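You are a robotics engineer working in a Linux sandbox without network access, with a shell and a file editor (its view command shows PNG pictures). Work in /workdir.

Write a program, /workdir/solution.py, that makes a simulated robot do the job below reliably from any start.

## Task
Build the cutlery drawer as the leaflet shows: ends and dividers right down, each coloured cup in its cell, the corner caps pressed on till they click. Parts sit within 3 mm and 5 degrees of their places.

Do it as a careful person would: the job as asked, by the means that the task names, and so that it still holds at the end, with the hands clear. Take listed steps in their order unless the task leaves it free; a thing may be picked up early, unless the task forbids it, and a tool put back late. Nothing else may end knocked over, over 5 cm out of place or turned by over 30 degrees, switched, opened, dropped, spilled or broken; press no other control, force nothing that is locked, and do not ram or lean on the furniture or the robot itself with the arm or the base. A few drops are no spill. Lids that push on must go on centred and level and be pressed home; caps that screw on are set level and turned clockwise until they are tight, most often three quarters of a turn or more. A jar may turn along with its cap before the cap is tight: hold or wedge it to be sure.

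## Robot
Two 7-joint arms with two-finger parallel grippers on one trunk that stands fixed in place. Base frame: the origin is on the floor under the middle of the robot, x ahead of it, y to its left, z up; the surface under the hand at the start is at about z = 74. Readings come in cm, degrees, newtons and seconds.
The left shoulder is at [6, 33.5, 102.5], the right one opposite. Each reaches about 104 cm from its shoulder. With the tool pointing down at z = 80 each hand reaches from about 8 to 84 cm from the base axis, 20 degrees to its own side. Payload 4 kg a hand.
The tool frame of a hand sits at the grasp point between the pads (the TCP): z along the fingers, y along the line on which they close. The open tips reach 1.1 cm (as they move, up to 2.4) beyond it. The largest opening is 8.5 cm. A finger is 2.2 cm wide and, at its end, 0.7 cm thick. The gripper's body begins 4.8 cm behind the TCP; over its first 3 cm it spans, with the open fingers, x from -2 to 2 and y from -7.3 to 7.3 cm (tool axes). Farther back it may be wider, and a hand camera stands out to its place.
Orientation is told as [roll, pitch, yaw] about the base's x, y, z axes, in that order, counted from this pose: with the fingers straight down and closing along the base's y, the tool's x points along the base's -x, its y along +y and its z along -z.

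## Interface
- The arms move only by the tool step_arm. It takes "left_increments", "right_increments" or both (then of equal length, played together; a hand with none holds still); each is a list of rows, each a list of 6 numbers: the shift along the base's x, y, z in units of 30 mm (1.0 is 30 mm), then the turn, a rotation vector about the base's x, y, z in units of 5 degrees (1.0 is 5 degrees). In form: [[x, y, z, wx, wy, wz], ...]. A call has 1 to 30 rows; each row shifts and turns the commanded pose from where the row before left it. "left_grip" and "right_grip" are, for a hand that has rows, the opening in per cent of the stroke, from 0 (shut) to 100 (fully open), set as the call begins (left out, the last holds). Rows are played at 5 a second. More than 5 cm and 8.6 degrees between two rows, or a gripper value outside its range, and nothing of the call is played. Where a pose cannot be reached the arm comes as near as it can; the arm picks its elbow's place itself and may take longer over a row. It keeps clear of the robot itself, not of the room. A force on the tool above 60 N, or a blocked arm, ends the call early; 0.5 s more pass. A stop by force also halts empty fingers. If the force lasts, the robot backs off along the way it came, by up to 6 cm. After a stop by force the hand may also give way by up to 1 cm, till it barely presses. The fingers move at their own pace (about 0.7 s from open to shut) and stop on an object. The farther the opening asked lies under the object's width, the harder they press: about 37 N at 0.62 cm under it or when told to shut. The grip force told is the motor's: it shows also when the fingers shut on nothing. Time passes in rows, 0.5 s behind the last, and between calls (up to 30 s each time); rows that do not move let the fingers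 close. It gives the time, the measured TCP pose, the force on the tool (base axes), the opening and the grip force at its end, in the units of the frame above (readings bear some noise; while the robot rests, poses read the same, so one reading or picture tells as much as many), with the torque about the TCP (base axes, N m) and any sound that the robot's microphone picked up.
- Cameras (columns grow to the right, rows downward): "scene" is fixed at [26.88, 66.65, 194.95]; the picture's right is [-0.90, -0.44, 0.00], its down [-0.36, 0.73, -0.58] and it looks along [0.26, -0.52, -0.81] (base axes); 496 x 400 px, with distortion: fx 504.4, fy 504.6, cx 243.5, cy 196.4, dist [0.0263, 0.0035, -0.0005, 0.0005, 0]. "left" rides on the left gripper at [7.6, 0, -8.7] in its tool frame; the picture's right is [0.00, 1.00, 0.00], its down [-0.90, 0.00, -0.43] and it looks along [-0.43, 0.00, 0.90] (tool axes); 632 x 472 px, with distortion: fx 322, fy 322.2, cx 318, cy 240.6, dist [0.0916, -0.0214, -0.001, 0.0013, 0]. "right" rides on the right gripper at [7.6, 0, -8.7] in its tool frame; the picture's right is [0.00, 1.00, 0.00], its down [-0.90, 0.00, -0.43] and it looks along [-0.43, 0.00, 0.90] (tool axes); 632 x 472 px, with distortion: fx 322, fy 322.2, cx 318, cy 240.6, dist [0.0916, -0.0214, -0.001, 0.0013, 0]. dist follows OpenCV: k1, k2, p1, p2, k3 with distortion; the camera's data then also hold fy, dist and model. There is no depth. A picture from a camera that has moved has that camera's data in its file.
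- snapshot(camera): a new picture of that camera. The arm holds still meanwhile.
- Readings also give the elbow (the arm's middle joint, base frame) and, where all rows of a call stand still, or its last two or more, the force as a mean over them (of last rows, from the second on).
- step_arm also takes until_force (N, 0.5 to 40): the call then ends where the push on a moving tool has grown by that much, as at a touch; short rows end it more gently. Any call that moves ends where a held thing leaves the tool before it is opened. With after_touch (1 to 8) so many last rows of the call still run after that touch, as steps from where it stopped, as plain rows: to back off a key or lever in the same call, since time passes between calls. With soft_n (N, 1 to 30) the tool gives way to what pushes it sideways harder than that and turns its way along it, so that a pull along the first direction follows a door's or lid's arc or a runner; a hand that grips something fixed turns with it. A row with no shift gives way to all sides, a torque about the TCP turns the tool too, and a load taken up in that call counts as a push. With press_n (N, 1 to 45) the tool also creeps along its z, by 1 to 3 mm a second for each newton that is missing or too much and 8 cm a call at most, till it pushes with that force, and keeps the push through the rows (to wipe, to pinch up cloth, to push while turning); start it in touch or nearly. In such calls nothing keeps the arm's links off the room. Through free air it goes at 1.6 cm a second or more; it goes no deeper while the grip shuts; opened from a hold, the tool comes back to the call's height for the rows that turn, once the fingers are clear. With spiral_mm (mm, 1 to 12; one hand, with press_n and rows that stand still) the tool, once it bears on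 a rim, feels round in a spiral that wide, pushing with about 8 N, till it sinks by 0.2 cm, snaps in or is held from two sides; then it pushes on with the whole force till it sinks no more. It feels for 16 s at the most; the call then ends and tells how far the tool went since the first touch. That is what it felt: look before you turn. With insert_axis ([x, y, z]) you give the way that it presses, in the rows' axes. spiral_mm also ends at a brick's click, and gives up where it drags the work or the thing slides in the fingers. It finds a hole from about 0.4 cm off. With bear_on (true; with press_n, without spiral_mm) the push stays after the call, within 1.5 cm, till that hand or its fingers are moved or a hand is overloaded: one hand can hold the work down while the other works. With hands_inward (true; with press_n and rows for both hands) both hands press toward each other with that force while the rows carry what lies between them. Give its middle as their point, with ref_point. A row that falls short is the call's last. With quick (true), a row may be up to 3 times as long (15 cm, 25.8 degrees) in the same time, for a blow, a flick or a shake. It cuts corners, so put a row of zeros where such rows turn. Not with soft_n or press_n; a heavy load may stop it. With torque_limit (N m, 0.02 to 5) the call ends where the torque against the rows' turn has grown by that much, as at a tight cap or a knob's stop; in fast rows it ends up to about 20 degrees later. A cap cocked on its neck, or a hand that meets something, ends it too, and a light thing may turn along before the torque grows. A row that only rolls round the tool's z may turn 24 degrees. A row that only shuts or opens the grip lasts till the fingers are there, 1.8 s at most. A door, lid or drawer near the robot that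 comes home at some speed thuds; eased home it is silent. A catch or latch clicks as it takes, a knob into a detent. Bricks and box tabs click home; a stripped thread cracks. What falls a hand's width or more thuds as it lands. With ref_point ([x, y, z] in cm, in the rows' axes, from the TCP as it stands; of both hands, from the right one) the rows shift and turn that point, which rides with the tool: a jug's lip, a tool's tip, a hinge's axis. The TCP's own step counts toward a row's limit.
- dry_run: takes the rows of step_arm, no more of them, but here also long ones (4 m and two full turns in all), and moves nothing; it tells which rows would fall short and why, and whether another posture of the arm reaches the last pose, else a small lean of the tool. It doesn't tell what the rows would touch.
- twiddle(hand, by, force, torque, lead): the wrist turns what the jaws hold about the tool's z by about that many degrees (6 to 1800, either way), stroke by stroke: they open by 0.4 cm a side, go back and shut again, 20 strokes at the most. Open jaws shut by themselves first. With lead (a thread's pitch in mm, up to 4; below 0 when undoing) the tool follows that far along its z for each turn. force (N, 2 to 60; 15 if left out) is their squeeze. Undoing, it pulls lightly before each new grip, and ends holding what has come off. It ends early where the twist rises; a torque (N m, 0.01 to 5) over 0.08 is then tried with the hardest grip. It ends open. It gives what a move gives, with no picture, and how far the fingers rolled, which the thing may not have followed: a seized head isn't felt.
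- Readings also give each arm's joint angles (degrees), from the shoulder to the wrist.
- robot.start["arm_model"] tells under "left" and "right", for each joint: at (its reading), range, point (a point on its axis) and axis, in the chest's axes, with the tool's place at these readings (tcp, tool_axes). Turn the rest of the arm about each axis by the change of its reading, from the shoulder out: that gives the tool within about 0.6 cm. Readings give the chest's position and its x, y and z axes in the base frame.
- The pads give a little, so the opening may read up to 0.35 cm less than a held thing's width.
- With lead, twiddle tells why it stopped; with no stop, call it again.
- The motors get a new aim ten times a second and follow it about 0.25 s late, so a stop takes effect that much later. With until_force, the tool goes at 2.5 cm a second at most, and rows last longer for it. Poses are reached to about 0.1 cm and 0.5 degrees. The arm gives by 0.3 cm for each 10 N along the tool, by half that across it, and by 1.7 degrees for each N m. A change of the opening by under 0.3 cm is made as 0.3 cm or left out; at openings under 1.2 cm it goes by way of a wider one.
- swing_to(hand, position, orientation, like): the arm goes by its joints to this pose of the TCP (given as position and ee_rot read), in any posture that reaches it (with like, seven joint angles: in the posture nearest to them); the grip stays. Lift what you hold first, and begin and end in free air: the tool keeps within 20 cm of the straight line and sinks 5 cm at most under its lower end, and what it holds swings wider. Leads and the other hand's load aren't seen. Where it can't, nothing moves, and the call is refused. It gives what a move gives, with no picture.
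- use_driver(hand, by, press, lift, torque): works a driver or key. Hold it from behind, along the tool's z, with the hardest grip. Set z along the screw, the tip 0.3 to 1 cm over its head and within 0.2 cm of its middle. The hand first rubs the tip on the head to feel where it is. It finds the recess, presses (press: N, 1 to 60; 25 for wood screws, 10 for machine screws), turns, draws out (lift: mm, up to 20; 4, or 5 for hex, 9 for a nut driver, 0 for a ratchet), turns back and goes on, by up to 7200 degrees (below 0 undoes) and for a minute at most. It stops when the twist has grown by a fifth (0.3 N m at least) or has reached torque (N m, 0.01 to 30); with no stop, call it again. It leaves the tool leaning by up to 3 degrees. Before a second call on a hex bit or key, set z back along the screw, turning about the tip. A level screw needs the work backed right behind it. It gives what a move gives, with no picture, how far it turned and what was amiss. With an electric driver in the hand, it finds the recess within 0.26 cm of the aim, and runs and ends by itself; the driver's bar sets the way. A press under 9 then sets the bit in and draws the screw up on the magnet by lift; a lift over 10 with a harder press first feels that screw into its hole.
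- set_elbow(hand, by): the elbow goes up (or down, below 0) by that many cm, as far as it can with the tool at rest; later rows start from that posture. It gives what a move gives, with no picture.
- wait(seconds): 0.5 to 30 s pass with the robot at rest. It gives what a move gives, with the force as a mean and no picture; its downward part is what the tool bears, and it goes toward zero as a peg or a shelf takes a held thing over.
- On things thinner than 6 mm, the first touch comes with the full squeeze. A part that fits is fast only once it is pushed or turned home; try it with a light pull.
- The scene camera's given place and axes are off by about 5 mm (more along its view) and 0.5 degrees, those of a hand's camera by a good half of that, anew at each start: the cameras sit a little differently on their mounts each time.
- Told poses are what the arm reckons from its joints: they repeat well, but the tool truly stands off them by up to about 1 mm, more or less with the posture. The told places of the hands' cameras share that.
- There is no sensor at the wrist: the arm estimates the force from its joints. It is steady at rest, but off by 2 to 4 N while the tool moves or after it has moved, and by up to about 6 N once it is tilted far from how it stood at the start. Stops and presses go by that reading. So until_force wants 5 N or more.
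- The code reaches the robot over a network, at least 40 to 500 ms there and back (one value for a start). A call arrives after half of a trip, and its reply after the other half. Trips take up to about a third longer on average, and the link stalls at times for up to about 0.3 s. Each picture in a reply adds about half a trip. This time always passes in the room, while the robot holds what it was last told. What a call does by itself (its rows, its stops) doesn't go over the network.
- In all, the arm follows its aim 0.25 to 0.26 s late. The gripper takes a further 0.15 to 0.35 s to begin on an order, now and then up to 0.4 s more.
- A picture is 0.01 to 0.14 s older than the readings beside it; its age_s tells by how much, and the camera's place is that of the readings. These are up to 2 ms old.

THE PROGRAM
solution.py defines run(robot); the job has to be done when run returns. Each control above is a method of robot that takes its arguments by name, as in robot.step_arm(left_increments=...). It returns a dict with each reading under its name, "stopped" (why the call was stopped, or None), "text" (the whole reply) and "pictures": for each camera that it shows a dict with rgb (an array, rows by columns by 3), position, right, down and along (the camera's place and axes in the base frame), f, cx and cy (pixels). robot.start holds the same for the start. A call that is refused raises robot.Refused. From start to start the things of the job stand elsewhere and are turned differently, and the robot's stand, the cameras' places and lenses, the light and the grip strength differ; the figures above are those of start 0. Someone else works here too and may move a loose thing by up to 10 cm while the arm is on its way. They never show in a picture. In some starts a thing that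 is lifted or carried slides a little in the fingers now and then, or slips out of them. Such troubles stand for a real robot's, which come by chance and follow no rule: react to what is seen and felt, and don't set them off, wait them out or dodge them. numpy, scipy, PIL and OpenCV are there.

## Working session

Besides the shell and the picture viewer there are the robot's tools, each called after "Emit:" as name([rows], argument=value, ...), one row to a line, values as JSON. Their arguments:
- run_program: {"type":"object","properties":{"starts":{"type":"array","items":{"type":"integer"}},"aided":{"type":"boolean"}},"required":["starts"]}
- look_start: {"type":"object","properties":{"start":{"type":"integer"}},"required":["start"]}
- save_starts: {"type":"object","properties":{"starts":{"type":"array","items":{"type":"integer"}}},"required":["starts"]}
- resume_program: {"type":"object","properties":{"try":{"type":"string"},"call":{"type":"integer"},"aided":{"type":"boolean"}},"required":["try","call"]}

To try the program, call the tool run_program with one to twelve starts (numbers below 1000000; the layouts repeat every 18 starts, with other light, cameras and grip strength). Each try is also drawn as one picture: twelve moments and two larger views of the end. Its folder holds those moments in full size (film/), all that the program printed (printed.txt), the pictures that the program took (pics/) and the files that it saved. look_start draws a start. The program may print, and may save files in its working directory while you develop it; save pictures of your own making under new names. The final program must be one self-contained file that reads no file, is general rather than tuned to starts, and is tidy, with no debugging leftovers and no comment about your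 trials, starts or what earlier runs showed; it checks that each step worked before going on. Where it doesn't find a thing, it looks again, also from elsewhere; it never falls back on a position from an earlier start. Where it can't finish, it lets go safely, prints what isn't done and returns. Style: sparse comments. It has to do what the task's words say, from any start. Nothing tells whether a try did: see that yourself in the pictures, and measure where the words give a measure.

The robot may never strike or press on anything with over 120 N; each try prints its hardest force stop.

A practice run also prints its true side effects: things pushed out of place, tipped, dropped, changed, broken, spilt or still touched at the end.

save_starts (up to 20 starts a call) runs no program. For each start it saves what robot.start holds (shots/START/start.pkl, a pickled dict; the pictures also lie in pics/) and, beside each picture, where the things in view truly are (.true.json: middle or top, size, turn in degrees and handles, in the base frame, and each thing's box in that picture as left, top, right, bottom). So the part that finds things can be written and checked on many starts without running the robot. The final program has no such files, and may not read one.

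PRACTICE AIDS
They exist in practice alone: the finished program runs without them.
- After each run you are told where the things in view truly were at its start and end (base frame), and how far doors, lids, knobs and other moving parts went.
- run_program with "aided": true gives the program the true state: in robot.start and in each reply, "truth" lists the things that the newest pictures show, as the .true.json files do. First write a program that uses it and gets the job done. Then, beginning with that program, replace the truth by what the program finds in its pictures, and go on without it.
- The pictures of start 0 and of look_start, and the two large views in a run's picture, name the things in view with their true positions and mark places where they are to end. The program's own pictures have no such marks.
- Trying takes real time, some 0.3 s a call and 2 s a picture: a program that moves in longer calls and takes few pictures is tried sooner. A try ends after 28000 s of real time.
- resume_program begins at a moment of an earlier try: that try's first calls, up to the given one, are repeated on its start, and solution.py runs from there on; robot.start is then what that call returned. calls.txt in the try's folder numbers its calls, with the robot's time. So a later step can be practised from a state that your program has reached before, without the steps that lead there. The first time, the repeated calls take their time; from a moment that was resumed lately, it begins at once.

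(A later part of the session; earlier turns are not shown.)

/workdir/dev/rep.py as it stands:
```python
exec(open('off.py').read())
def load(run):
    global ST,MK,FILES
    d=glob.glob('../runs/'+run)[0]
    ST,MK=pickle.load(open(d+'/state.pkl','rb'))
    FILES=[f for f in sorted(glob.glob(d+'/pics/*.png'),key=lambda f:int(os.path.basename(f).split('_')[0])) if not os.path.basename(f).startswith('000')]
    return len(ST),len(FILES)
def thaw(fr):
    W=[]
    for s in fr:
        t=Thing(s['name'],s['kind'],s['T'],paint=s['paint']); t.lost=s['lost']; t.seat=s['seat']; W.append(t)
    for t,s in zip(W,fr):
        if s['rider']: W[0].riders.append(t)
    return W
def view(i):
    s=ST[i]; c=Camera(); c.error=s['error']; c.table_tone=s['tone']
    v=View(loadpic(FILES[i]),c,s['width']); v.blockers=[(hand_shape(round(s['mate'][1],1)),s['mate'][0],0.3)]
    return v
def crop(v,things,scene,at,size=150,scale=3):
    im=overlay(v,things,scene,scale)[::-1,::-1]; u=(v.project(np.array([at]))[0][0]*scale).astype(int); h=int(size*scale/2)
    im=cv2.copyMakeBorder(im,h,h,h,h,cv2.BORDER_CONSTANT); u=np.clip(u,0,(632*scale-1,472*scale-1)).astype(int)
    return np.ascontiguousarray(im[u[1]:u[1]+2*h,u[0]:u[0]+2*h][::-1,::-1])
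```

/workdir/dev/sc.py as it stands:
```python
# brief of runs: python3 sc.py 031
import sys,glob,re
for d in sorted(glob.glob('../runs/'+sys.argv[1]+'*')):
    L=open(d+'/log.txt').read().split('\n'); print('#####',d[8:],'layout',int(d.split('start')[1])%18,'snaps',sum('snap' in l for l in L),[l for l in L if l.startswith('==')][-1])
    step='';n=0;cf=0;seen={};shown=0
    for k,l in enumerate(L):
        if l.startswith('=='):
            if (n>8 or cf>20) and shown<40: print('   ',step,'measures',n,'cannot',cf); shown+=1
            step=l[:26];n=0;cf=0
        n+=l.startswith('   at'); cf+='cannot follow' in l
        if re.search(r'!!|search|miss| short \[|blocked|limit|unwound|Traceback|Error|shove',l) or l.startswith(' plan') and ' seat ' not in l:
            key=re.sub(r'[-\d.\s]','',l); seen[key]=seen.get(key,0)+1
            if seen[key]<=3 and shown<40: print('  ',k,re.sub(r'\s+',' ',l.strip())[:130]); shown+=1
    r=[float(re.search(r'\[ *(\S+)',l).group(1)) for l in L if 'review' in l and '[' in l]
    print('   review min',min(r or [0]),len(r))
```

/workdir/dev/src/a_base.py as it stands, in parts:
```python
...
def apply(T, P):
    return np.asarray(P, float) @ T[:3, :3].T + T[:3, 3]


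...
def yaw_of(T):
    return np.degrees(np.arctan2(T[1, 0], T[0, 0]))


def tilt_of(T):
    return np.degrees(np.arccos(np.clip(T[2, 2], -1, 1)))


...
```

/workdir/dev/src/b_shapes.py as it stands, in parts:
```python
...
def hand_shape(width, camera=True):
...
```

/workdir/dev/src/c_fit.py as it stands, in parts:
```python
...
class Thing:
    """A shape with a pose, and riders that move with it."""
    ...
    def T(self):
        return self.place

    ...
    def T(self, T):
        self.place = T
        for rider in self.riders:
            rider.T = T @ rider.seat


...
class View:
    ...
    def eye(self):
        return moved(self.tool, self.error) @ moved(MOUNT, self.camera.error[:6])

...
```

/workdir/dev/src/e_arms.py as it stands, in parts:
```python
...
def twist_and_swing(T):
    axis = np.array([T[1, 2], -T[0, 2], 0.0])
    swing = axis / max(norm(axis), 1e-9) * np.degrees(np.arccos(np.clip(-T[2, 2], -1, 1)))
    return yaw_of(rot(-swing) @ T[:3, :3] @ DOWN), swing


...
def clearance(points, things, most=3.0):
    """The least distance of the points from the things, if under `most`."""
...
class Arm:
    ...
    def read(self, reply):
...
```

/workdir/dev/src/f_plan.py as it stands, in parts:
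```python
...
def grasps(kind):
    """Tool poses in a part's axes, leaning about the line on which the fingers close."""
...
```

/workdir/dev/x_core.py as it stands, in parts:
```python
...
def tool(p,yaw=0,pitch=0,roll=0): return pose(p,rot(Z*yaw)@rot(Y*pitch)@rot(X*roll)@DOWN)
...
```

View /workdir/pics/z.png

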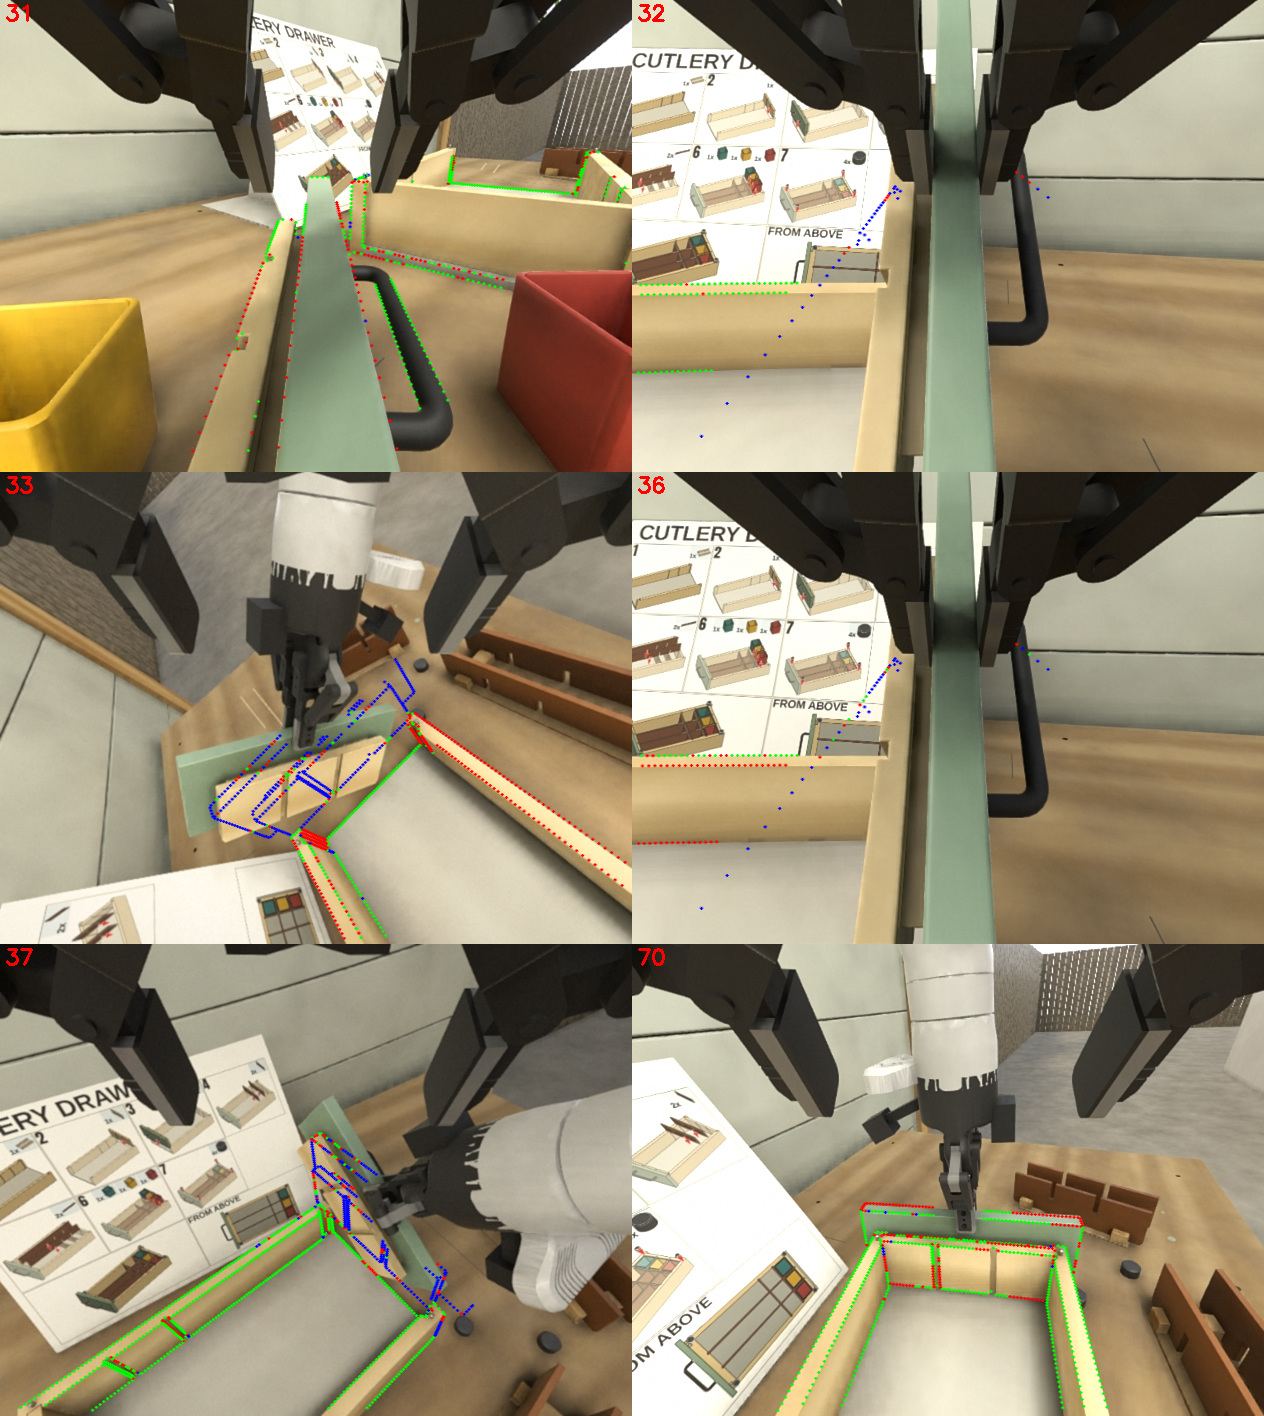

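```bash
cd /workdir/dev; cat > z10.py <<'E'
exec(open('rep.py').read())
print(load('061_start140'))
for i in (28,29,30,31,32,33,34,35,36,37):
    s=ST[i]; v=view(i); T=s['things'][2]['T']
    print(i,s['hand'],s['load'],'tool',v.tool[:3,3],twist_and_swing(v.tool),'front',T[:3,3],round(yaw_of(T),1),round(tilt_of(T),1))
    if s['hold'] is not None: print(s['hold'])
E
python3 z10.py; cat off.py; grep -n "" ../runs/061_start140/calls.txt | sed -n 95,135p | cut -c1-200
```

```text
(325, 325)
28 left 2 tool [66.308 38.403 86.195] (np.float64(-50.193702781962436), array([7.175, 5.758, 0.   ])) front [67.945 40.075 76.665] 39.8 0.3
[[ 0.     1.     0.    -2.3  ]
 [ 0.988  0.     0.156 -0.204]
 [ 0.156  0.    -0.988  9.537]
 [ 0.     0.     0.     1.   ]]
29 right None tool [61.573 21.123 93.391] (np.float64(140.40140765608916), array([37.313,  0.183,  0.   ])) front [67.945 40.075 76.665] 39.8 0.3
[[ 0.014  1.    -0.025  0.012]
 [ 0.889 -0.001  0.459 -0.218]
 [ 0.458 -0.028 -0.888  5.968]
 [ 0.     0.     0.     1.   ]]
30 left None tool [65.78  39.074 94.399] (np.float64(-50.11976780572493), array([-34.676, -28.68 ,   0.   ])) front [68. 40. 74.] 40.0 0.0
[[-0.001  1.     0.007 -2.284]
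 [ 0.988 -0.     0.153 -0.19 ]
 [ 0.153  0.007 -0.988  9.614]
 [ 0.     0.     0.     1.   ]]
31 left None tool [65.914 39.158 86.878] (np.float64(-50.30031874162245), array([-34.449, -28.943,   0.   ])) front [68.031 40.139 73.99 ] 39.8 0.0
[[-0.001  1.     0.007 -2.284]
 [ 0.988 -0.     0.153 -0.19 ]
 [ 0.153  0.007 -0.988  9.614]
 [ 0.     0.     0.     1.   ]]
32 left 2 tool [ 69.89  -20.936  93.208] (np.float64(6.5425008241274), array([  5.316, -44.778,   0.   ])) front [ 70.237 -18.554  83.758] 96.6 0.2
[[ 0.     1.     0.    -2.3  ]
 [ 0.707  0.    -0.707  0.604]
 [-0.707  0.    -0.707  9.457]
 [ 0.     0.     0.     1.   ]]
33 right None tool [ 63.596  -7.459 110.072] (np.float64(-120.97618356566888), array([-24.344, -21.913,   0.   ])) front [ 70.237 -18.554  83.758] 96.6 0.2
[[ 0.014  1.    -0.025  0.012]
 [ 0.889 -0.001  0.459 -0.218]
 [ 0.458 -0.028 -0.888  5.968]
 [ 0.     0.     0.     1.   ]]
34 left 2 tool [ 70.067 -20.51   93.295] (np.float64(6.542924000783479), array([  5.242, -44.474,   0.   ])) front [ 70.364 -18.139  83.841] 96.6 0.3
[[ 0.     1.     0.    -2.3  ]
 [ 0.707  0.    -0.707  0.604]
 [-0.707  0.    -0.707  9.457]
 [ 0.     0.     0.     1.   ]]
35 right None tool [ 61.45   -4.606 116.213] (np.float64(-41.671756328450066), array([ -4.79 , -26.941,   0.   ])) front [ 70.364 -18.139  83.841] 96.6 0.3
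[[ 0.014  1.    -0.025  0.012]
 [ 0.889 -0.001  0.459 -0.218]
 [ 0.458 -0.028 -0.888  5.968]
 [ 0.     0.     0.     1.   ]]
36 left 2 tool [ 69.97  -20.574  93.288] (np.float64(7.141701541554982), array([  5.472, -44.81 ,   0.   ])) front [ 70.311 -18.235  83.827] 97.1 0.2
[[ 0.     1.     0.    -2.3  ]
 [ 0.707  0.    -0.707  0.604]
 [-0.707  0.    -0.707  9.457]
 [ 0.     0.     0.     1.   ]]
37 right None tool [ 61.853  -8.681 114.288] (np.float64(-31.60257146592941), array([ -4.69 , -18.449,   0.   ])) front [ 70.311 -18.235  83.827] 97.1 0.2
[[ 0.014  1.    -0.025  0.012]
 [ 0.889 -0.001  0.459 -0.218]
 [ 0.458 -0.028 -0.888  5.968]
 [ 0.     0.     0.     1.   ]]
# offline helpers: exec the sources, load survey data with truth
import os
os.environ['OMP_NUM_THREADS']='1'; os.environ['OPENBLAS_NUM_THREADS']='1'
import glob
exec(''.join(open(f).read() for f in ['src/a_base.py','dbghead.py']+sorted(glob.glob('src/[b-z]_*.py'))))
exec(open('dbg.py').read())
cv2.setNumThreads(1)
KIND={'drawer shell':'shell','drawer back':'back','cutlery drawer front':'front','cross divider':'cross','long divider':'long','drawer cup':'cup','corner cap':'cap','long stand':'long stand','short stand':'short stand'}
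SURVEYS=sorted(glob.glob('../runs/01[89]_*')+glob.glob('../runs/020_*'),key=lambda d:int(d.split('start')[1])%18)
def truth(layout):
    th={}
    for f in sorted(glob.glob(f'../shots/{layout}/pics/*.true.json')):
        for t in json.load(open(f))['things']: th[(t['name'],tuple(t['centre']))]=t
    out=[]
    for a in th.values():
        k=KIND[a['name']]; T=standing(a['centre'][0],a['centre'][1],a['yaw'],a['foot_top_z'][0])
        if k=='front': T=T@shift(2.9)
        out.append(Thing(k,k,T))
    return out
def survey_views(d,first=1):
    cams={h:Camera() for h in HANDS}; vs=[]
    for f in sorted(glob.glob(d+'/pics/*.png')):
        h=f.split('_')[-1][:-4]
        if h=='scene' or int(os.path.basename(f)[:3])<first: continue
        vs.append(View(loadpic(f),cams[h],8.5)); vs[-1].file=f
        if not cams[h].error.any(): find_pads(vs[-1]); fit(vs[-1:],[],reaches=(3,2),calibrate=True)
    return vs[:8] if first else vs[:10]
95:95 226.0 s step_arm
96:96 226.3 s dry_run
97:97 230.0 s step_arm
98:98 230.3 s snapshot
99:99 235.5 s step_arm
100:100 235.8 s snapshot
101:101 238.8 s step_arm
102:102 240.4 s step_arm
103:103 242.2 s step_arm
104:104 242.6 s dry_run
105:105 249.5 s step_arm
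106:106 256.2 s step_arm
107:107 261.7 s step_arm
108:108 268.4 s dry_run
109:109 275.2 s step_arm
110:110 280.6 s step_arm
111:111 280.9 s snapshot
112:112 281.3 s snapshot
113:113 284.8 s dry_run
114:114 286.6 s step_arm
115:115 293.0 s dry_run
116:116 297.2 s step_arm
117:117 297.5 s snapshot
118:118 298.0 s snapshot
119:119 302.3 s dry_run
120:120 304.1 s step_arm
121:121 310.3 s dry_run
122:122 312.5 s step_arm
123:123 312.8 s snapshot
124:124 313.2 s snapshot
125:125 320.4 s step_arm
126:126 322.0 s step_arm
127:127 324.5 s step_arm
128:128 325.2 s dry_run
129:129 327.0 s step_arm
130:130 327.5 s dry_run
131:131 334.4 s step_arm
132:132 335.6 s step_arm
133:133 335.9 s dry_run
134:134 342.7 s step_arm
135:135 343.0 s dry_run
```

```bash
cd /workdir/dev; grep -n "def hand_shape" -B3 -A32 src/b_shapes.py; cat > z11.py <<'E'
exec(open('off.py').read())
for kind in ('front','back','cross','long','cup'):
    t=Thing(kind,kind,np.eye(4)); bad={}
    for g in grasps(kind):
        sk=hand_shape(round(g.width,1)).skin; sk=sk[sk[:,2]<-4.5]
        c=clearance(apply(g.T,sk),[t],3)
        if c<1.2:
            lean=round(np.degrees(np.arcsin(g.T[2,0]))); bad.setdefault((g.seats,lean),[]).append(round(c,1))
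    print(kind,len(grasps(kind)),bad)
E
python3 z11.py
```

```text
192-
193-
194-@functools.lru_cache(None)
195:def hand_shape(width, camera=True):
196-    y, z = width / 2, tip_reach(width)
197-    boxes = (both_y(-1.1, 1.1, y, y + 0.8, z - 3.75, z - 0.25) + both_y(-0.85, 0.85, y, y + 0.8, z - 0.25, z)
198-             + both_y(-0.8, 0.8, y + 0.8, y + 1.35, z - 3, z - 0.9)
199-             + both_y(-1.4, 1.4, y + 0.5, y + 2.4, z - 5.2, z - 3) + both_y(-2, 2, y, y + 3.3, -8.5, z - 4.2)
200-             + [(-2, 2, -y - 0.1, y + 0.1, -8.5, -5.2), (-3, 3, -6.4, 6.4, -10, -6.4), (-4, 4, -4, 4, -14, -8.5),
201-                (-6.6, -4, -2.2, 2.2, -13.5, -7.8), (-4.6, 4.6, -4.6, 4.6, -34, -14)])
202-    return Shape(boxes + [(4, 10.5, -2.6, 2.6, -12.5, -7.6), (4, 8, -4.6, 4.6, -18, -13.5)] * camera)
203-
204-
front 136 {(True, -45): [np.float64(0.0), np.float64(-0.8), np.float64(0.0), np.float64(-0.8)], (True, -36): [np.float64(1.1), np.float64(0.4), np.float64(1.1), np.float64(0.4)], (True, 45): [np.float64(1.1), np.float64(1.1), np.float64(1.1), np.float64(1.1)]}
back 216 {(True, -45): [np.float64(0.4), np.float64(-0.2), np.float64(0.4), np.float64(-0.6)], (True, 45): [np.float64(0.6), np.float64(-0.0), np.float64(0.6), np.float64(-0.0)], (True, -36): [np.float64(-0.2), np.float64(-0.6)]}
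cross 216 {(True, -45): [np.float64(0.4), np.float64(-0.3), np.float64(0.4), np.float64(-0.3)], (True, 45): [np.float64(0.6), np.float64(0.1), np.float64(0.6), np.float64(0.1)], (True, -36): [np.float64(-0.3), np.float64(-0.3)]}
long 282 {(True, -45): [np.float64(-0.3), np.float64(-0.3), np.float64(-0.3), np.float64(-0.3), np.float64(-0.3), np.float64(1.0), np.float64(-0.3), np.float64(-0.3), np.float64(-0.3), np.float64(-0.3), np.float64(0.4), np.float64(-0.3)], (True, -36): [np.float64(-0.3), np.float64(-0.3), np.float64(-0.3), np.float64(0.2), np.float64(-0.3), np.float64(-0.3), np.float64(-0.3), np.float64(-0.3), np.float64(-0.3), np.float64(-0.3)], (True, 45): [np.float64(0.1), np.float64(0.1), np.float64(0.1), np.float64(0.1), np.float64(0.6), np.float64(0.1), np.float64(0.1), np.float64(0.1), np.float64(0.1), np.float64(0.1), np.float64(0.1), np.float64(1.0)]}
cup 35 {}
```

```bash
cd /workdir/dev; cat res.py; cat b_one.py; cat mk.sh; sed -n 1,150p src/b_shapes.py
```

```text
# usage: res.py body.py RUN:VIEWINDEX ...  -> builds ../solution.py that resumes at those snapshots; prints the call numbers
import sys,pickle,base64,os,glob,numpy as np
body=sys.argv[1]; blobs=[]
for arg in sys.argv[2:]:
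    run,i=arg.split(':'); i=int(i)
    ST,MK=pickle.load(open(f'../runs/{run}/state.pkl','rb'))
    calls=[l.split() for l in open(f'../runs/{run}/calls.txt')]
    call=[c for c in calls if c[-1]=='snapshot'][i]
    cams={}
    for s in ST[:i+40]:
        if s['hand'] not in cams or s is ST[i] or s['hand']!=ST[i]['hand']: cams[s['hand']]=(s['error'],s['tone'])
    mark=[m for m in MK if m['clock']<=float(call[1])][-1]
    blobs.append(dict(s=ST[i],cams=cams,spots=mark['spots'],step=mark['step'],clock=float(call[1]))); print(run,'call',call,'step',mark['step'])
blob=base64.b64encode(pickle.dumps(blobs)).decode()
open('tail_res.py','w').write(f'''

def restore(robot):
    import base64
    d=min(pickle.loads(base64.b64decode("{blob}")),key=lambda d:abs(d['clock']-robot.start['clock']))
    b=Builder(robot); s=d['s']
    for f in s['things']:
        t=Thing(f['name'],f['kind'],f['T'],paint=f['paint']); t.lost=bool(f['lost']); t.seat=f['seat']; b.things.append(t)
        if f['rider']: b.things[0].riders.append(t)
    b.shell=b.things[0]; b.table=d['spots']; b.steps=steps_of(CUPS); b.at=d['step']
    for a in b.arms:
        a.camera.error,a.camera.table_tone=d['cams'][a.hand]
        a.look()
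        if a.hand==s['hand'] and s['load'] is not None:
            t=b.things[s['load']]; g=min(grasps(t.kind),key=lambda g:norm(gap(g.T,s['hold'])/(1,1,1,10,10,10))); a.take(t,g); a.hold=s['hold']; a.squeezed=a.width
    for st in b.steps[:b.at]:
        c=[t for t in b.shell.riders if t.paint==st.paint]
        if c: st.part=min(c,key=lambda t:norm(t.seat[:3,3]-st.seat[:3,3])); st.done=st.clicked=True; st.seat=st.part.seat
    return b
'''+open(body).read())
os.system('./mk.sh tail_res.py')

def run(robot):
    global TRIES
    TRIES = 5
    b = restore(robot)
    print(b.carry_out(b.steps[b.at])); b.withdraw()
#!/bin/sh
cd /workdir/dev; (cat src/a_base.py dbghead.py; for f in src/[b-z]_*.py; do echo; echo; cat $f; done; [ -n "$1" ] && cat $1) > ../solution.py; python3 -c "import ast;ast.parse(open('../solution.py').read())"
# ---------------------------------------------------------------- shapes (cm; z up from the foot)

class Shape:
    """Boxes that fill a thing, and points along its edges with the normals of the two faces that meet there."""

    def __init__(self, boxes, edges=()):
        self.boxes = np.array(boxes, float).reshape(-1, 3, 2)
        self.lo, self.hi = self.boxes[:, :, 0].min(0), self.boxes[:, :, 1].max(0)
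        self.edges = list(edges)
        if self.edges:
            self.points, self.dirs, self.normals, self.radii, self.weights = map(np.array, zip(*self.edges))
        skin = []
        for box in self.boxes:
            step = np.clip(np.prod(np.ptp(box, axis=1)) ** (1 / 3) / 4, 0.5, 2.0)
            axes = [np.linspace(a, b, int((b - a) / step) + 2) for a, b in box]
            grid = np.stack(np.meshgrid(*axes), -1).reshape(-1, 3)
            skin.append(grid[((grid == box[:, 0]) | (grid == box[:, 1])).any(1)])
        self.skin = np.vstack(skin)
        self.middle = (self.lo + self.hi) / 2
        self.corners = np.array(list(itertools.product(*zip(self.lo, self.hi))))

    def distance(self, points):
        d = np.maximum(self.boxes[:, :, 0] - points[:, None], points[:, None] - self.boxes[:, :, 1])
        return (np.linalg.norm(np.maximum(d, 0), axis=2) + np.minimum(d.max(2), 0)).min(1)

    def hides(self, points, eye, pad):
        d = eye - points
        d = np.where(np.abs(d) < 1e-9, 1e-9, d)[:, None]
        a = (self.boxes[:, :, 0] - pad - points[:, None]) / d
        b = (self.boxes[:, :, 1] + pad - points[:, None]) / d
        enter, leave = np.minimum(a, b).max(2), np.maximum(a, b).min(2)
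        return ((leave > np.maximum(enter, 0)) & (enter < 1)).any(1)


def edge(a, b, n1, n2, radius=0.0, weight=1.0, step=0.4):
    a, b = np.array(a, float), np.array(b, float)
    count = max(1, int(norm(b - a) / step))
    return [(a + (b - a) * (i + 0.5) / count, (b - a) / norm(b - a), (n1, n2), radius, weight) for i in range(count)]


def carved(adds, cuts=(), bevel=0.07, edges=(), boxes=()):
    """The shape of some boxes less others."""
    adds, cuts = [np.reshape(np.array(b, float), (-1, 3, 2)) for b in (adds, cuts)]
    ticks = [np.unique(np.round(np.r_[adds[:, a], cuts[:, a]], 4)) for a in range(3)]
    full = np.zeros([len(t) + 1 for t in ticks], int)
    for value, group in ((1, adds), (0, cuts)):
        for box in group:
            full[tuple(slice(*(np.searchsorted(ticks[a], box[a] - 1e-3) + 1)) for a in range(3))] = value
    edges, boxes = list(edges), list(boxes)
    for a, b, c in ((0, 1, 2), (1, 2, 0), (2, 0, 1)):
        A, B, C = np.eye(3)[[a, b, c]]
        for j, k in itertools.product(range(len(ticks[b])), range(len(ticks[c]))):
            at = 0
            for cells, run in itertools.groupby(map(tuple, full.transpose(a, b, c)[:, j:j + 2, k:k + 2].reshape(-1, 4))):
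                length = len(list(run))
                if sum(cells) % 2:
                    convex = sum(cells) == 1
                    odd = cells.index(int(convex))
                    sign = 1 if convex else -1
                    base = B * ticks[b][j] + C * ticks[c][k]
                    edges += edge(base + A * ticks[a][at - 1], base + A * ticks[a][at + length - 1],
                                  B * sign * (1 - odd // 2 * 2), C * sign * (1 - odd % 2 * 2),
                                  bevel * convex, 1.0 if convex else 0.3)
                at += length
    left = full.copy()
    for low in np.argwhere(full):
        if left[tuple(low)]:
            high = low + 1
            for a in (0, 2, 1):
                while full[tuple(map(slice, low, high + np.eye(3, dtype=int)[a]))].all():
                    high[a] += 1
            left[tuple(map(slice, low, high))] = 0
            boxes.append([(ticks[a][low[a] - 1], ticks[a][high[a] - 1]) for a in range(3)])
    return Shape([np.reshape(b, (3, 2)) for b in boxes], edges)


def both_x(x0, x1, *rest):
    return [(x0, x1, *rest), (-x1, -x0, *rest)]


def both_y(x0, x1, y0, y1, z0, z1):
    return [(x0, x1, y0, y1, z0, z1), (x0, x1, -y1, -y0, z0, z1)]


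def ring(radius, z, slopes, weight=1.0, count=24):
    """A circle between two faces whose normals rise by these angles."""
    outs = [rot(Z * 360 * i / count) @ X for i in range(count)]
    return [(out * radius + Z * z, np.cross(Z, out), [out * np.cos(a) + Z * np.sin(a) for a in np.radians(slopes)], 0, weight)
            for out in outs]


def rod(a, b, radius, step):
    """The two outlines of a cylinder: one normal of zero marks them."""
    return sum((edge(a, b, Z * side, Z * 0, radius, 1.0, step) for side in (1, -1)), [])


def discs(radius, z0, z1):
    return [(-radius * np.cos(a), radius * np.cos(a), -radius * np.sin(a), radius * np.sin(a), z0, z1)
            for a in np.radians((15, 35, 55, 75))]


def cup_shape(top=2.8, foot=2.68, height=6.6, wall=0.25, corner=0.42, lip=0.11):
    edges, boxes = [], []
    for k in range(4):
        R = rot(Z * 90 * k)
        u, v = R @ X, R @ Y
        for half, z, normals, weight in ((top, height, (u, Z), 1.0), (top - wall, height, (-u, Z), 0.4),
                                         (foot, 0.0, (u, -Z), 0.5)):
            edges += edge(u * half - v * 2.1 + Z * z, u * half + v * 2.1 + Z * z, *normals, lip, weight, 0.3)
        edges += edge((u + v) * foot + Z * 0.2, (u + v) * top + Z * (height - 0.1), u, v, corner, 0.7)
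    for z0, z1 in ((0, 2.2), (2.2, 4.4), (4.4, height)):
        half = foot + (top - foot) * z0 / height - 0.05
        boxes += both_x(half - wall + 0.12, half, 0.2 - half, half - 0.2, z0, z1)
        boxes += both_y(0.2 - half, half - 0.2, half - wall + 0.12, half, z0, z1)
    return Shape(boxes + [(-2.4, 2.4, -2.4, 2.4, 0, 0.3)], edges)


def cap_shape(radius=1.05, height=1.3, top=0.95, shoulder=1.12, socket=0.27):
    return Shape(discs(top - 0.02, 0, height - 0.05),
                 ring(top, height, (90, 27)) + ring(radius, shoulder, (27, 0), 0.6) + ring(radius, 0, (0, -90), 0.6)
                 + ring(socket, 0, (-90, -90), 1.0, 12) + rod(Z * 0.1, Z * shoulder, radius, 0.15))


def stand_shape(half):
    return carved([(-half, half, -3.6, 3.6, 0, 0.5)] + both_x(half - 2, half, -3.6, 3.6, 0, 2),
                  both_y(-half, half, 1.9, 2.6, 0.5, 2))


def pad_shape(inner=4.27, grey=4.41, outer=4.92, half=1.1, tip=1.1, root=-2.65):
    """The open fingers' pads as their own camera sees them."""
    edges = []
    for s in (1, -1):
        for x, y in ((-half, inner), (half, grey), (half, outer)):
            edges += edge((x, y * s, root + 0.3), (x, y * s, tip - 0.7), X, X, 0, 0.1, 0.15)
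        for z in (root, tip - 0.35):
            edges += edge((half, (grey + 0.05) * s, z), (half, (outer - 0.05) * s, z), X, X, 0, 0.1, 0.04)
        edges += edge((-0.5, inner * s, tip), (0.5, inner * s, tip), X, X, 0, 0.1, 0.15)
    return Shape([(0, 0, 0, 0, 0, 0)], edges)


FLOOR, RIM, GROOVE = 0.8, 7.5, 0.72
CROSS_AT, END_AT, LONG_AT = (5.5, 11.9), 18.6, 3.2
PIN_X, PIN_Y, PIN_TOP = 18.6, 10.1, 8.2
SLOTS = [(x - GROOVE / 2, x + GROOVE / 2) for x in CROSS_AT]
PANEL_GROOVES = both_y(0.2, 0.6, LONG_AT - GROOVE / 2, LONG_AT + GROOVE / 2, 0, 6.7)
PANEL = (-0.6, 0.6, -9.65, 9.65, 0, 6.7)
SHAPES = {
    "shell": carved(both_y(-20, 20, 9.3, 10.8, 0, RIM) + [(-20, 20, -9.3, 9.3, 0, FLOOR)],
                    [box for x0, x1 in SLOTS + [(17.94, 19.26), (-19.26, -17.94)]
                     for box in both_y(x0, x1, 9.3, 9.71, FLOOR, RIM)]),
```

```bash
cd /workdir/dev; cp ../solution.py keep_solution_061.py; cat > ../solution.py <<'E'
def run(robot):
    robot.snapshot(camera="left")
    robot.snapshot(camera="scene")
E
```

```text
(no output)
```

Emit:
resume_program(try="061_start140", call=103)

```text
start 140: the program ran to its end; ended at 243 s after 2 calls; force stops 0; side effects: cd front is still touched; picture: runs/062_start140/film.png
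truly, at the start (base frame, cm): drawer shell middle [68.2, 0.0, 78.1], turned 97.0 degrees; drawer back middle [72.3, -29.3, 77.3], turned -101.0 degrees; cutlery drawer front middle [76.0, 29.8, 78.6], turned -87.0 degrees; cross divider middle [59.7, -40.1, 77.2], turned -19.0 degrees; long divider middle [43.1, -10.2, 77.2], turned -80.0 degrees; cross divider middle [58.3, -44.3, 77.2], turned -19.0 degrees; long divider middle [47.5, -9.4, 77.2], turned -80.0 degrees; drawer cup middle [57.0, 31.6, 77.3], turned -47.0 degrees; drawer cup middle [71.6, 47.4, 77.3], turned -134.0 degrees; drawer cup middle [52.1, 42.9, 77.3], turned 97.0 degrees; corner cap middle [47.8, 27.4, 74.6], turned -77.0 degrees; corner cap middle [43.8, 22.4, 74.6], turned -153.0 degrees; corner cap middle [58.7, -24.7, 74.6], turned 143.0 degrees; corner cap middle [52.6, -31.5, 74.6], turned -67.0 degrees; short stand middle [59.0, -42.2, 75.0], turned -19.0 degrees; long stand middle [45.3, -9.8, 75.0], turned -80.0 degrees
truly, at the end (base frame, cm): drawer shell middle [68.1, 0.2, 78.1], turned 97.0 degrees; drawer back middle [66.0, 18.7, 78.1], turned -83.0 degrees; cutlery drawer front middle [65.8, 38.2, 81.1], turned 40.0 degrees; cross divider middle [59.7, -40.1, 77.2], turned -19.0 degrees; long divider middle [43.1, -10.2, 77.2], turned -80.0 degrees; cross divider middle [58.3, -44.3, 77.2], turned -19.0 degrees; long divider middle [47.5, -9.4, 77.2], turned -80.0 degrees; drawer cup middle [57.0, 31.6, 77.3], turned -47.0 degrees; drawer cup middle [71.6, 47.4, 77.3], turned -134.0 degrees; drawer cup middle [52.1, 42.9, 77.3], turned 97.0 degrees; corner cap middle [47.8, 27.4, 74.6], turned -77.0 degrees; corner cap middle [43.8, 22.4, 74.6], turned -153.0 degrees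; corner cap middle [52.6, -31.5, 74.6], turned -67.0 degrees
```

Emit:
resume_program(try="061_start140", call=105)

```text
start 140: the program ran to its end; ended at 250 s after 2 calls; force stops 0; side effects: cd front is still touched; cd front does not stay where it was left; picture: runs/063_start140/film.png
truly, at the start (base frame, cm): drawer shell middle [68.2, 0.0, 78.1], turned 97.0 degrees; drawer back middle [72.3, -29.3, 77.3], turned -101.0 degrees; cutlery drawer front middle [76.0, 29.8, 78.6], turned -87.0 degrees; cross divider middle [59.7, -40.1, 77.2], turned -19.0 degrees; long divider middle [43.1, -10.2, 77.2], turned -80.0 degrees; cross divider middle [58.3, -44.3, 77.2], turned -19.0 degrees; long divider middle [47.5, -9.4, 77.2], turned -80.0 degrees; drawer cup middle [57.0, 31.6, 77.3], turned -47.0 degrees; drawer cup middle [71.6, 47.4, 77.3], turned -134.0 degrees; drawer cup middle [52.1, 42.9, 77.3], turned 97.0 degrees; corner cap middle [47.8, 27.4, 74.6], turned -77.0 degrees; corner cap middle [43.8, 22.4, 74.6], turned -153.0 degrees; corner cap middle [58.7, -24.7, 74.6], turned 143.0 degrees; corner cap middle [52.6, -31.5, 74.6], turned -67.0 degrees; short stand middle [59.0, -42.2, 75.0], turned -19.0 degrees; long stand middle [45.3, -9.8, 75.0], turned -80.0 degrees
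truly, at the end (base frame, cm): drawer shell middle [68.1, 0.2, 78.1], turned 97.0 degrees; drawer back middle [66.0, 18.7, 78.1], turned -83.0 degrees; cutlery drawer front middle [72.0, 17.9, 94.7], turned -77.0 degrees; cross divider middle [59.7, -40.1, 77.2], turned -19.0 degrees; long divider middle [43.1, -10.2, 77.2], turned -80.0 degrees; cross divider middle [58.3, -44.3, 77.2], turned -19.0 degrees; long divider middle [47.5, -9.4, 77.2], turned -80.0 degrees; drawer cup middle [57.0, 31.6, 77.3], turned -47.0 degrees; drawer cup middle [71.6, 47.4, 77.3], turned -134.0 degrees; drawer cup middle [52.1, 42.9, 77.3], turned 97.0 degrees; corner cap middle [47.8, 27.4, 74.6], turned -77.0 degrees; corner cap middle [43.8, 22.4, 74.6], turned -153.0 degrees; corner cap middle [58.7, -24.7, 74.6], turned 143.0 degrees; corner cap middle [52.6, -31.5, 74.6], turned -67.0 degrees; drawer leaflet middle [94.3, 0.7, 87.3], turned -91.0 degrees; long stand middle [45.3, -9.8, 75.0], turned -80.0 degrees
```

```bash
cd /workdir/dev; ./mk.sh; ls ../runs | tail -4; ls ../runs/06[2-9]*/pics
```

```text
061_start148
061_start149
062_start140
063_start140
../runs/062_start140/pics:
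129_left.json
129_left.png
130_scene.json
130_scene.png

../runs/063_start140/pics:
132_left.json
132_left.png
133_scene.json
133_scene.png
```

```bash
cd /workdir; python3 -c "
import cv2,numpy as np
r=[]
for d,a,b in (('062','129','130'),('063','132','133')):
    l=cv2.imread(f'runs/{d}_start140/pics/{a}_left.png'); s=cv2.resize(cv2.imread(f'runs/{d}_start140/pics/{b}_scene.png'),(585,472))
    r.append(np.hstack([l[::-1,::-1],s]))
cv2.imwrite('pics/z.png',np.vstack(r))"
```

```text
(no output)
```

View /workdir/pics/z.png

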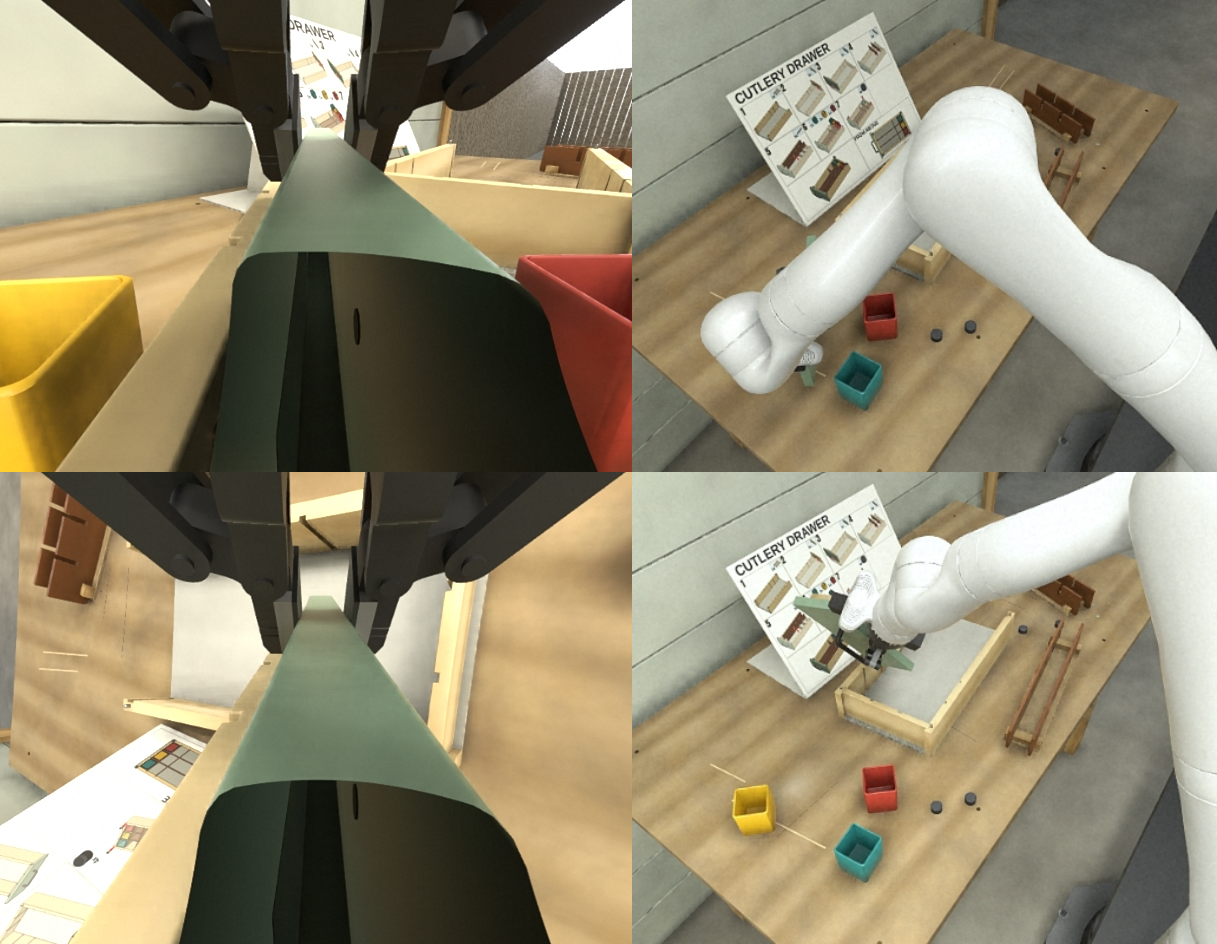

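```bash
cd /workdir/dev; grep -v "in hand\|   at " ../runs/061_start140/log.txt | cut -c1-170 | sed -n 82,175p; python3 sc.py 061_start14[467]
```

```text
!! the front does not go in
== 6 the front clock 711.7 cpu 359 mem 228 261
 plan the front 3.03 right seat 1.6 [ 69.44 -20.78  74.79]
   seen 132 shell [66.14 -2.32 74.01] 100.64 0.96
   seen 134 shell [66.11 -2.32 74.  ] 100.69 0.96
   seen 136 shell [66.13 -2.32 74.01] 100.7 0.96
!! the front does not go in
== 7 the front clock 809.8 cpu 394 mem 228 261
    right 825.7 stopped in row 5 (right hand): force  [-0.2 -3.  -1.1] 1.67
   down [-0.22 -0.36  3.94 -1.57  0.52  1.81]
   search 173 5 front 0.0
   search 178 10 front 0.0
    elbow off right 1022.5 [ 12.7   -0.69 128.6 ] [ 22.35 -14.65 136.38] [  80.1   50.8   76.7   66.4  -34.2   99.6 -104.4] [ 42.5    0.41 101.11]
    elbow off right 1029.7 [ 21.58 -13.   136.1 ] [ 19.84 -30.85 142.15] [ 54.6  36.2  83.6  78.8 -19.9  88.4 -65.9] [ 50.37 -34.34 109.09]
   search 190 22 front 0.0
   search 195 5 front 0.0
   search 200 10 front 0.0
    elbow off right 1248.3 [ 12.41   1.19 126.2 ] [ 21.67 -18.08 138.38] [ 81.4  54.8  91.1  75.  -39.9 100.  -90.3] [ 43.37  -5.11 101.03]
    elbow off right 1255.4 [ 23.9  -14.9  135.99] [ 19.92 -32.6  142.2 ] [ 47.7  36.3  84.1  79.  -21.2  86.  -58.7] [ 51.2  -40.   109.07]
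   search 212 22 front 0.0
!! the front is not to be found
== 8 the front clock 1259.6 cpu 1579 mem 290 374
    elbow off right 1313.0 [ 37.41 -25.4  129.38] [ 29.66 -40.02 136.69] [ 15.4  49.3  71.6  69.6 -68.5  91.1 -87.6] [ 67.38 -39.78 100.43]
   search 217 5 front 0.0
   search 222 10 front 0.0
    elbow off right 1473.8 [  9.32   1.9  125.81] [ 19.41 -19.54 139.86] [ 86.6  55.5  97.   81.4 -40.5 100.2 -87.1] [ 40.29  -6.11 101.21]
    elbow off right 1480.9 [ 22.47 -14.19 136.39] [ 17.37 -33.05 143.01] [ 51.4  35.5  89.9  84.  -21.4  85.2 -55.2] [ 48.27 -40.91 109.05]
   search 234 22 front 0.0
!! the front is not to be found
== 9 the front clock 1484.9 cpu 2157 mem 291 374
    elbow off right 1538.2 [ 37.47 -25.1  129.21] [ 29.53 -40.02 136.77] [ 15.9  49.7  72.8  70.1 -69.2  91.6 -87.4] [ 67.24 -39.84 100.44]
   search 239 5 front 0.0
   search 244 10 front 0.0
    elbow off right 1698.9 [ 15.99   1.6  124.2 ] [ 24.52 -13.53 134.58] [ 75.7  58.   86.8  59.  -44.7 106.8 -99.9] [ 45.7    1.04 101.21]
    elbow off right 1706.0 [ 25.1  -12.42 133.8 ] [ 22.92 -30.34 140.9 ] [ 49.4  41.   83.7  72.  -25.4  92.1 -64.5] [ 53.7  -33.89 109.04]
   search 256 22 front 0.0
!! the front is not to be found
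== 10 the front clock 1710.3 cpu 2735 mem 284 374
    elbow off right 1763.4 [ 37.49 -25.09 129.29] [ 29.56 -40.05 136.74] [ 15.7  49.6  72.2  70.3 -69.   90.9 -87.3] [ 67.33 -39.84 100.24]
   search 261 5 front 0.0
   search 266 10 front 0.0
    elbow off right 1925.0 [ 17.42   1.29 124.11] [ 25.37 -12.75 133.56] [  73.4   58.2   84.7   55.2  -44.8  107.9 -101.7] [ 46.54   1.72 101.18]
    elbow off right 1932.2 [ 26.12 -11.61 132.61] [ 23.65 -30.   140.54] [ 49.   43.4  86.1  70.  -28.7  94.2 -63.3] [ 54.51 -33.09 109.06]
    unwound right [-58.1  21.2  -2.9  88.9   1.2  69.9  10.2]
   search 278 22 front 0.0
!! the front is not to be found
== 11 the front clock 1936.8 cpu 3397 mem 280 374
   search 283 5 front 0.0
   search 288 10 front 0.0
   search 300 22 front 0.0
!! the front is not to be found
== 12 the front clock 2167.0 cpu 4212 mem 285 374
   search 305 5 front 0.0
   search 310 10 front 0.0
   search 322 22 front 0.0
!! the front is not to be found
   seen 324 shell [64.29 -1.4  73.99] 98.11 0.09
!! Traceback (most recent call last):
  File "solution.py", line 2209, in run
    if builder.review():
       ~~~~~~~~~~~~~~^^
  File "solution.py", line 2195, in review
    self.confirm(views, self.shell, False)
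    ~~~~~~~~~~~~^^^^^^^^^^^^^^^^^^^^^^^^^^
  File "solution.py", line 1795, in confirm
    raise Trouble(f"the {thing.name} is not where it was")
<run_path>.Trouble: the shell is not where it was

##### 061_start144 layout 0 snaps 4 == 19 a corner cap clock 2166.1 cpu 1014 mem 204 313
   20 plan the back 6.08 right table 1.2 [ 72. -40. 74.]
   95 !! the cross divider slipped out
   97 search 64 5 cross divider 0.93 [ 67.47 -36.6 74.29] 164.93 90.02
   98 search 69 5 corner cap 0.86 [ 54.23 -29.27 74.58] 4.98 0.0
   99 plan a cross divider 15.67 right air 5.5 [44. 12. 90.]
   152 !! the long divider slipped out
   154 search 109 6 long divider 0.88 [ 57.23 -13.83 75.73] -91.18 104.41
   159 !! there is no way to bring the long divider to its place
   161 search 115 6 long divider 0.9 [ 54.36 -14.46 75.96] -90.13 89.54
   162 search 120 5 corner cap 0.0
   163 search 125 10 corner cap 0.0
   164 search 137 22 corner cap 0.0
   169 !! there is no way to bring the long divider to its place
   171 search 143 6 long divider 0.9 [ 53.73 -17.32 75.89] -90.06 89.55
   176 !! there is no way to bring the long divider to its place
   194 plan a long divider 14.03 right air 5.5 [ 54. -12. 90.]
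   248 plan the yellow cup 4.73 left table 5.6 [56. 24. 74.]
   274 unwound right [-59. 21.3 -4.1 88.7 1.5 70.1 9.7]
   370 search 260 5 corner cap 0.88 [ 52.56 -32.4 74.61] 5.25 0.0
   review min 20.34 13
##### 061_start146 layout 2 snaps 4 == 17 a corner cap clock 1573.2 cpu 484 mem 202 260
   206 !! the corner cap slipped out
   208 search 142 5 corner cap 0.87 [ 50.69 -40.33 74.97] -113.21 90.0
   209 plan a corner cap 4.92 left table 2.1 [ 48. -40. 74.]
   216 search 149 5 corner cap 0.87 [ 48.11 -40.16 74.61] -3.68 0.0
   385 unwound left [-58.3 21.2 -3.2 88.8 1.3 70. 10. ]
    == 11 a corner cap clock 1 measures 2 cannot 126
   442 !! the corner cap slipped out
   444 search 193 6 corner cap 0.84 [35.74 8.87 75.01] -18.39 90.0
   445 plan a corner cap 5.94 right table 2.1 [44. 20. 74.]
   456 !! the right hand has no free way
   458 plan a corner cap 3.55 right table 2.1 [52. 24. 74.]
   477 !! the right hand has no free way
   479 plan a corner cap 3.57 right table 2.1 [44. 12. 74.]
   498 !! the right hand has no free way
   review min 16.16 13
##### 061_start147 layout 3 snaps 4 == 18 a corner cap clock 1434.5 cpu 551 mem 210 261
   47 !! the front slipped out
   49 search 33 6 front 0.92 [60.83 22.64 76.69] -98.15 58.1
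   50 plan the front 9.48 left table 1.6 [48. 20. 74.]
   107 unwound left [-58.5 21.3 -3.3 88.8 1.2 70.2 10.1]
   136 unwound left [-58.5 21.3 -3.3 88.7 1.1 70.2 10. ]
   165 unwound left [-58.5 21.3 -3.3 88.7 1.1 70.2 10. ]
   166 !! the left hand has no free way
    == 2 the front clock 183.6 measures 0 cannot 112
   168 plan the front 10.72 left table 1.6 [48. 20. 74.]
   285 !! the left hand has no free way
    == 3 the front clock 297.9 measures 0 cannot 112
   287 plan the front 12.48 left table 1.6 [48. 20. 74.]
   404 !! the left hand has no free way
    == 4 the front clock 330.4 measures 0 cannot 112
    == 5 the front clock 362.9 measures 0 cannot 112
   525 plan the front 14.39 left air 6.7 [ 54. -12. 90.]
   641 !! the teal cup slipped out
   643 search 116 5 teal cup 0.81 [49.59 26.14 77.29] 65.88 0.0
   review min 18.39 13
```

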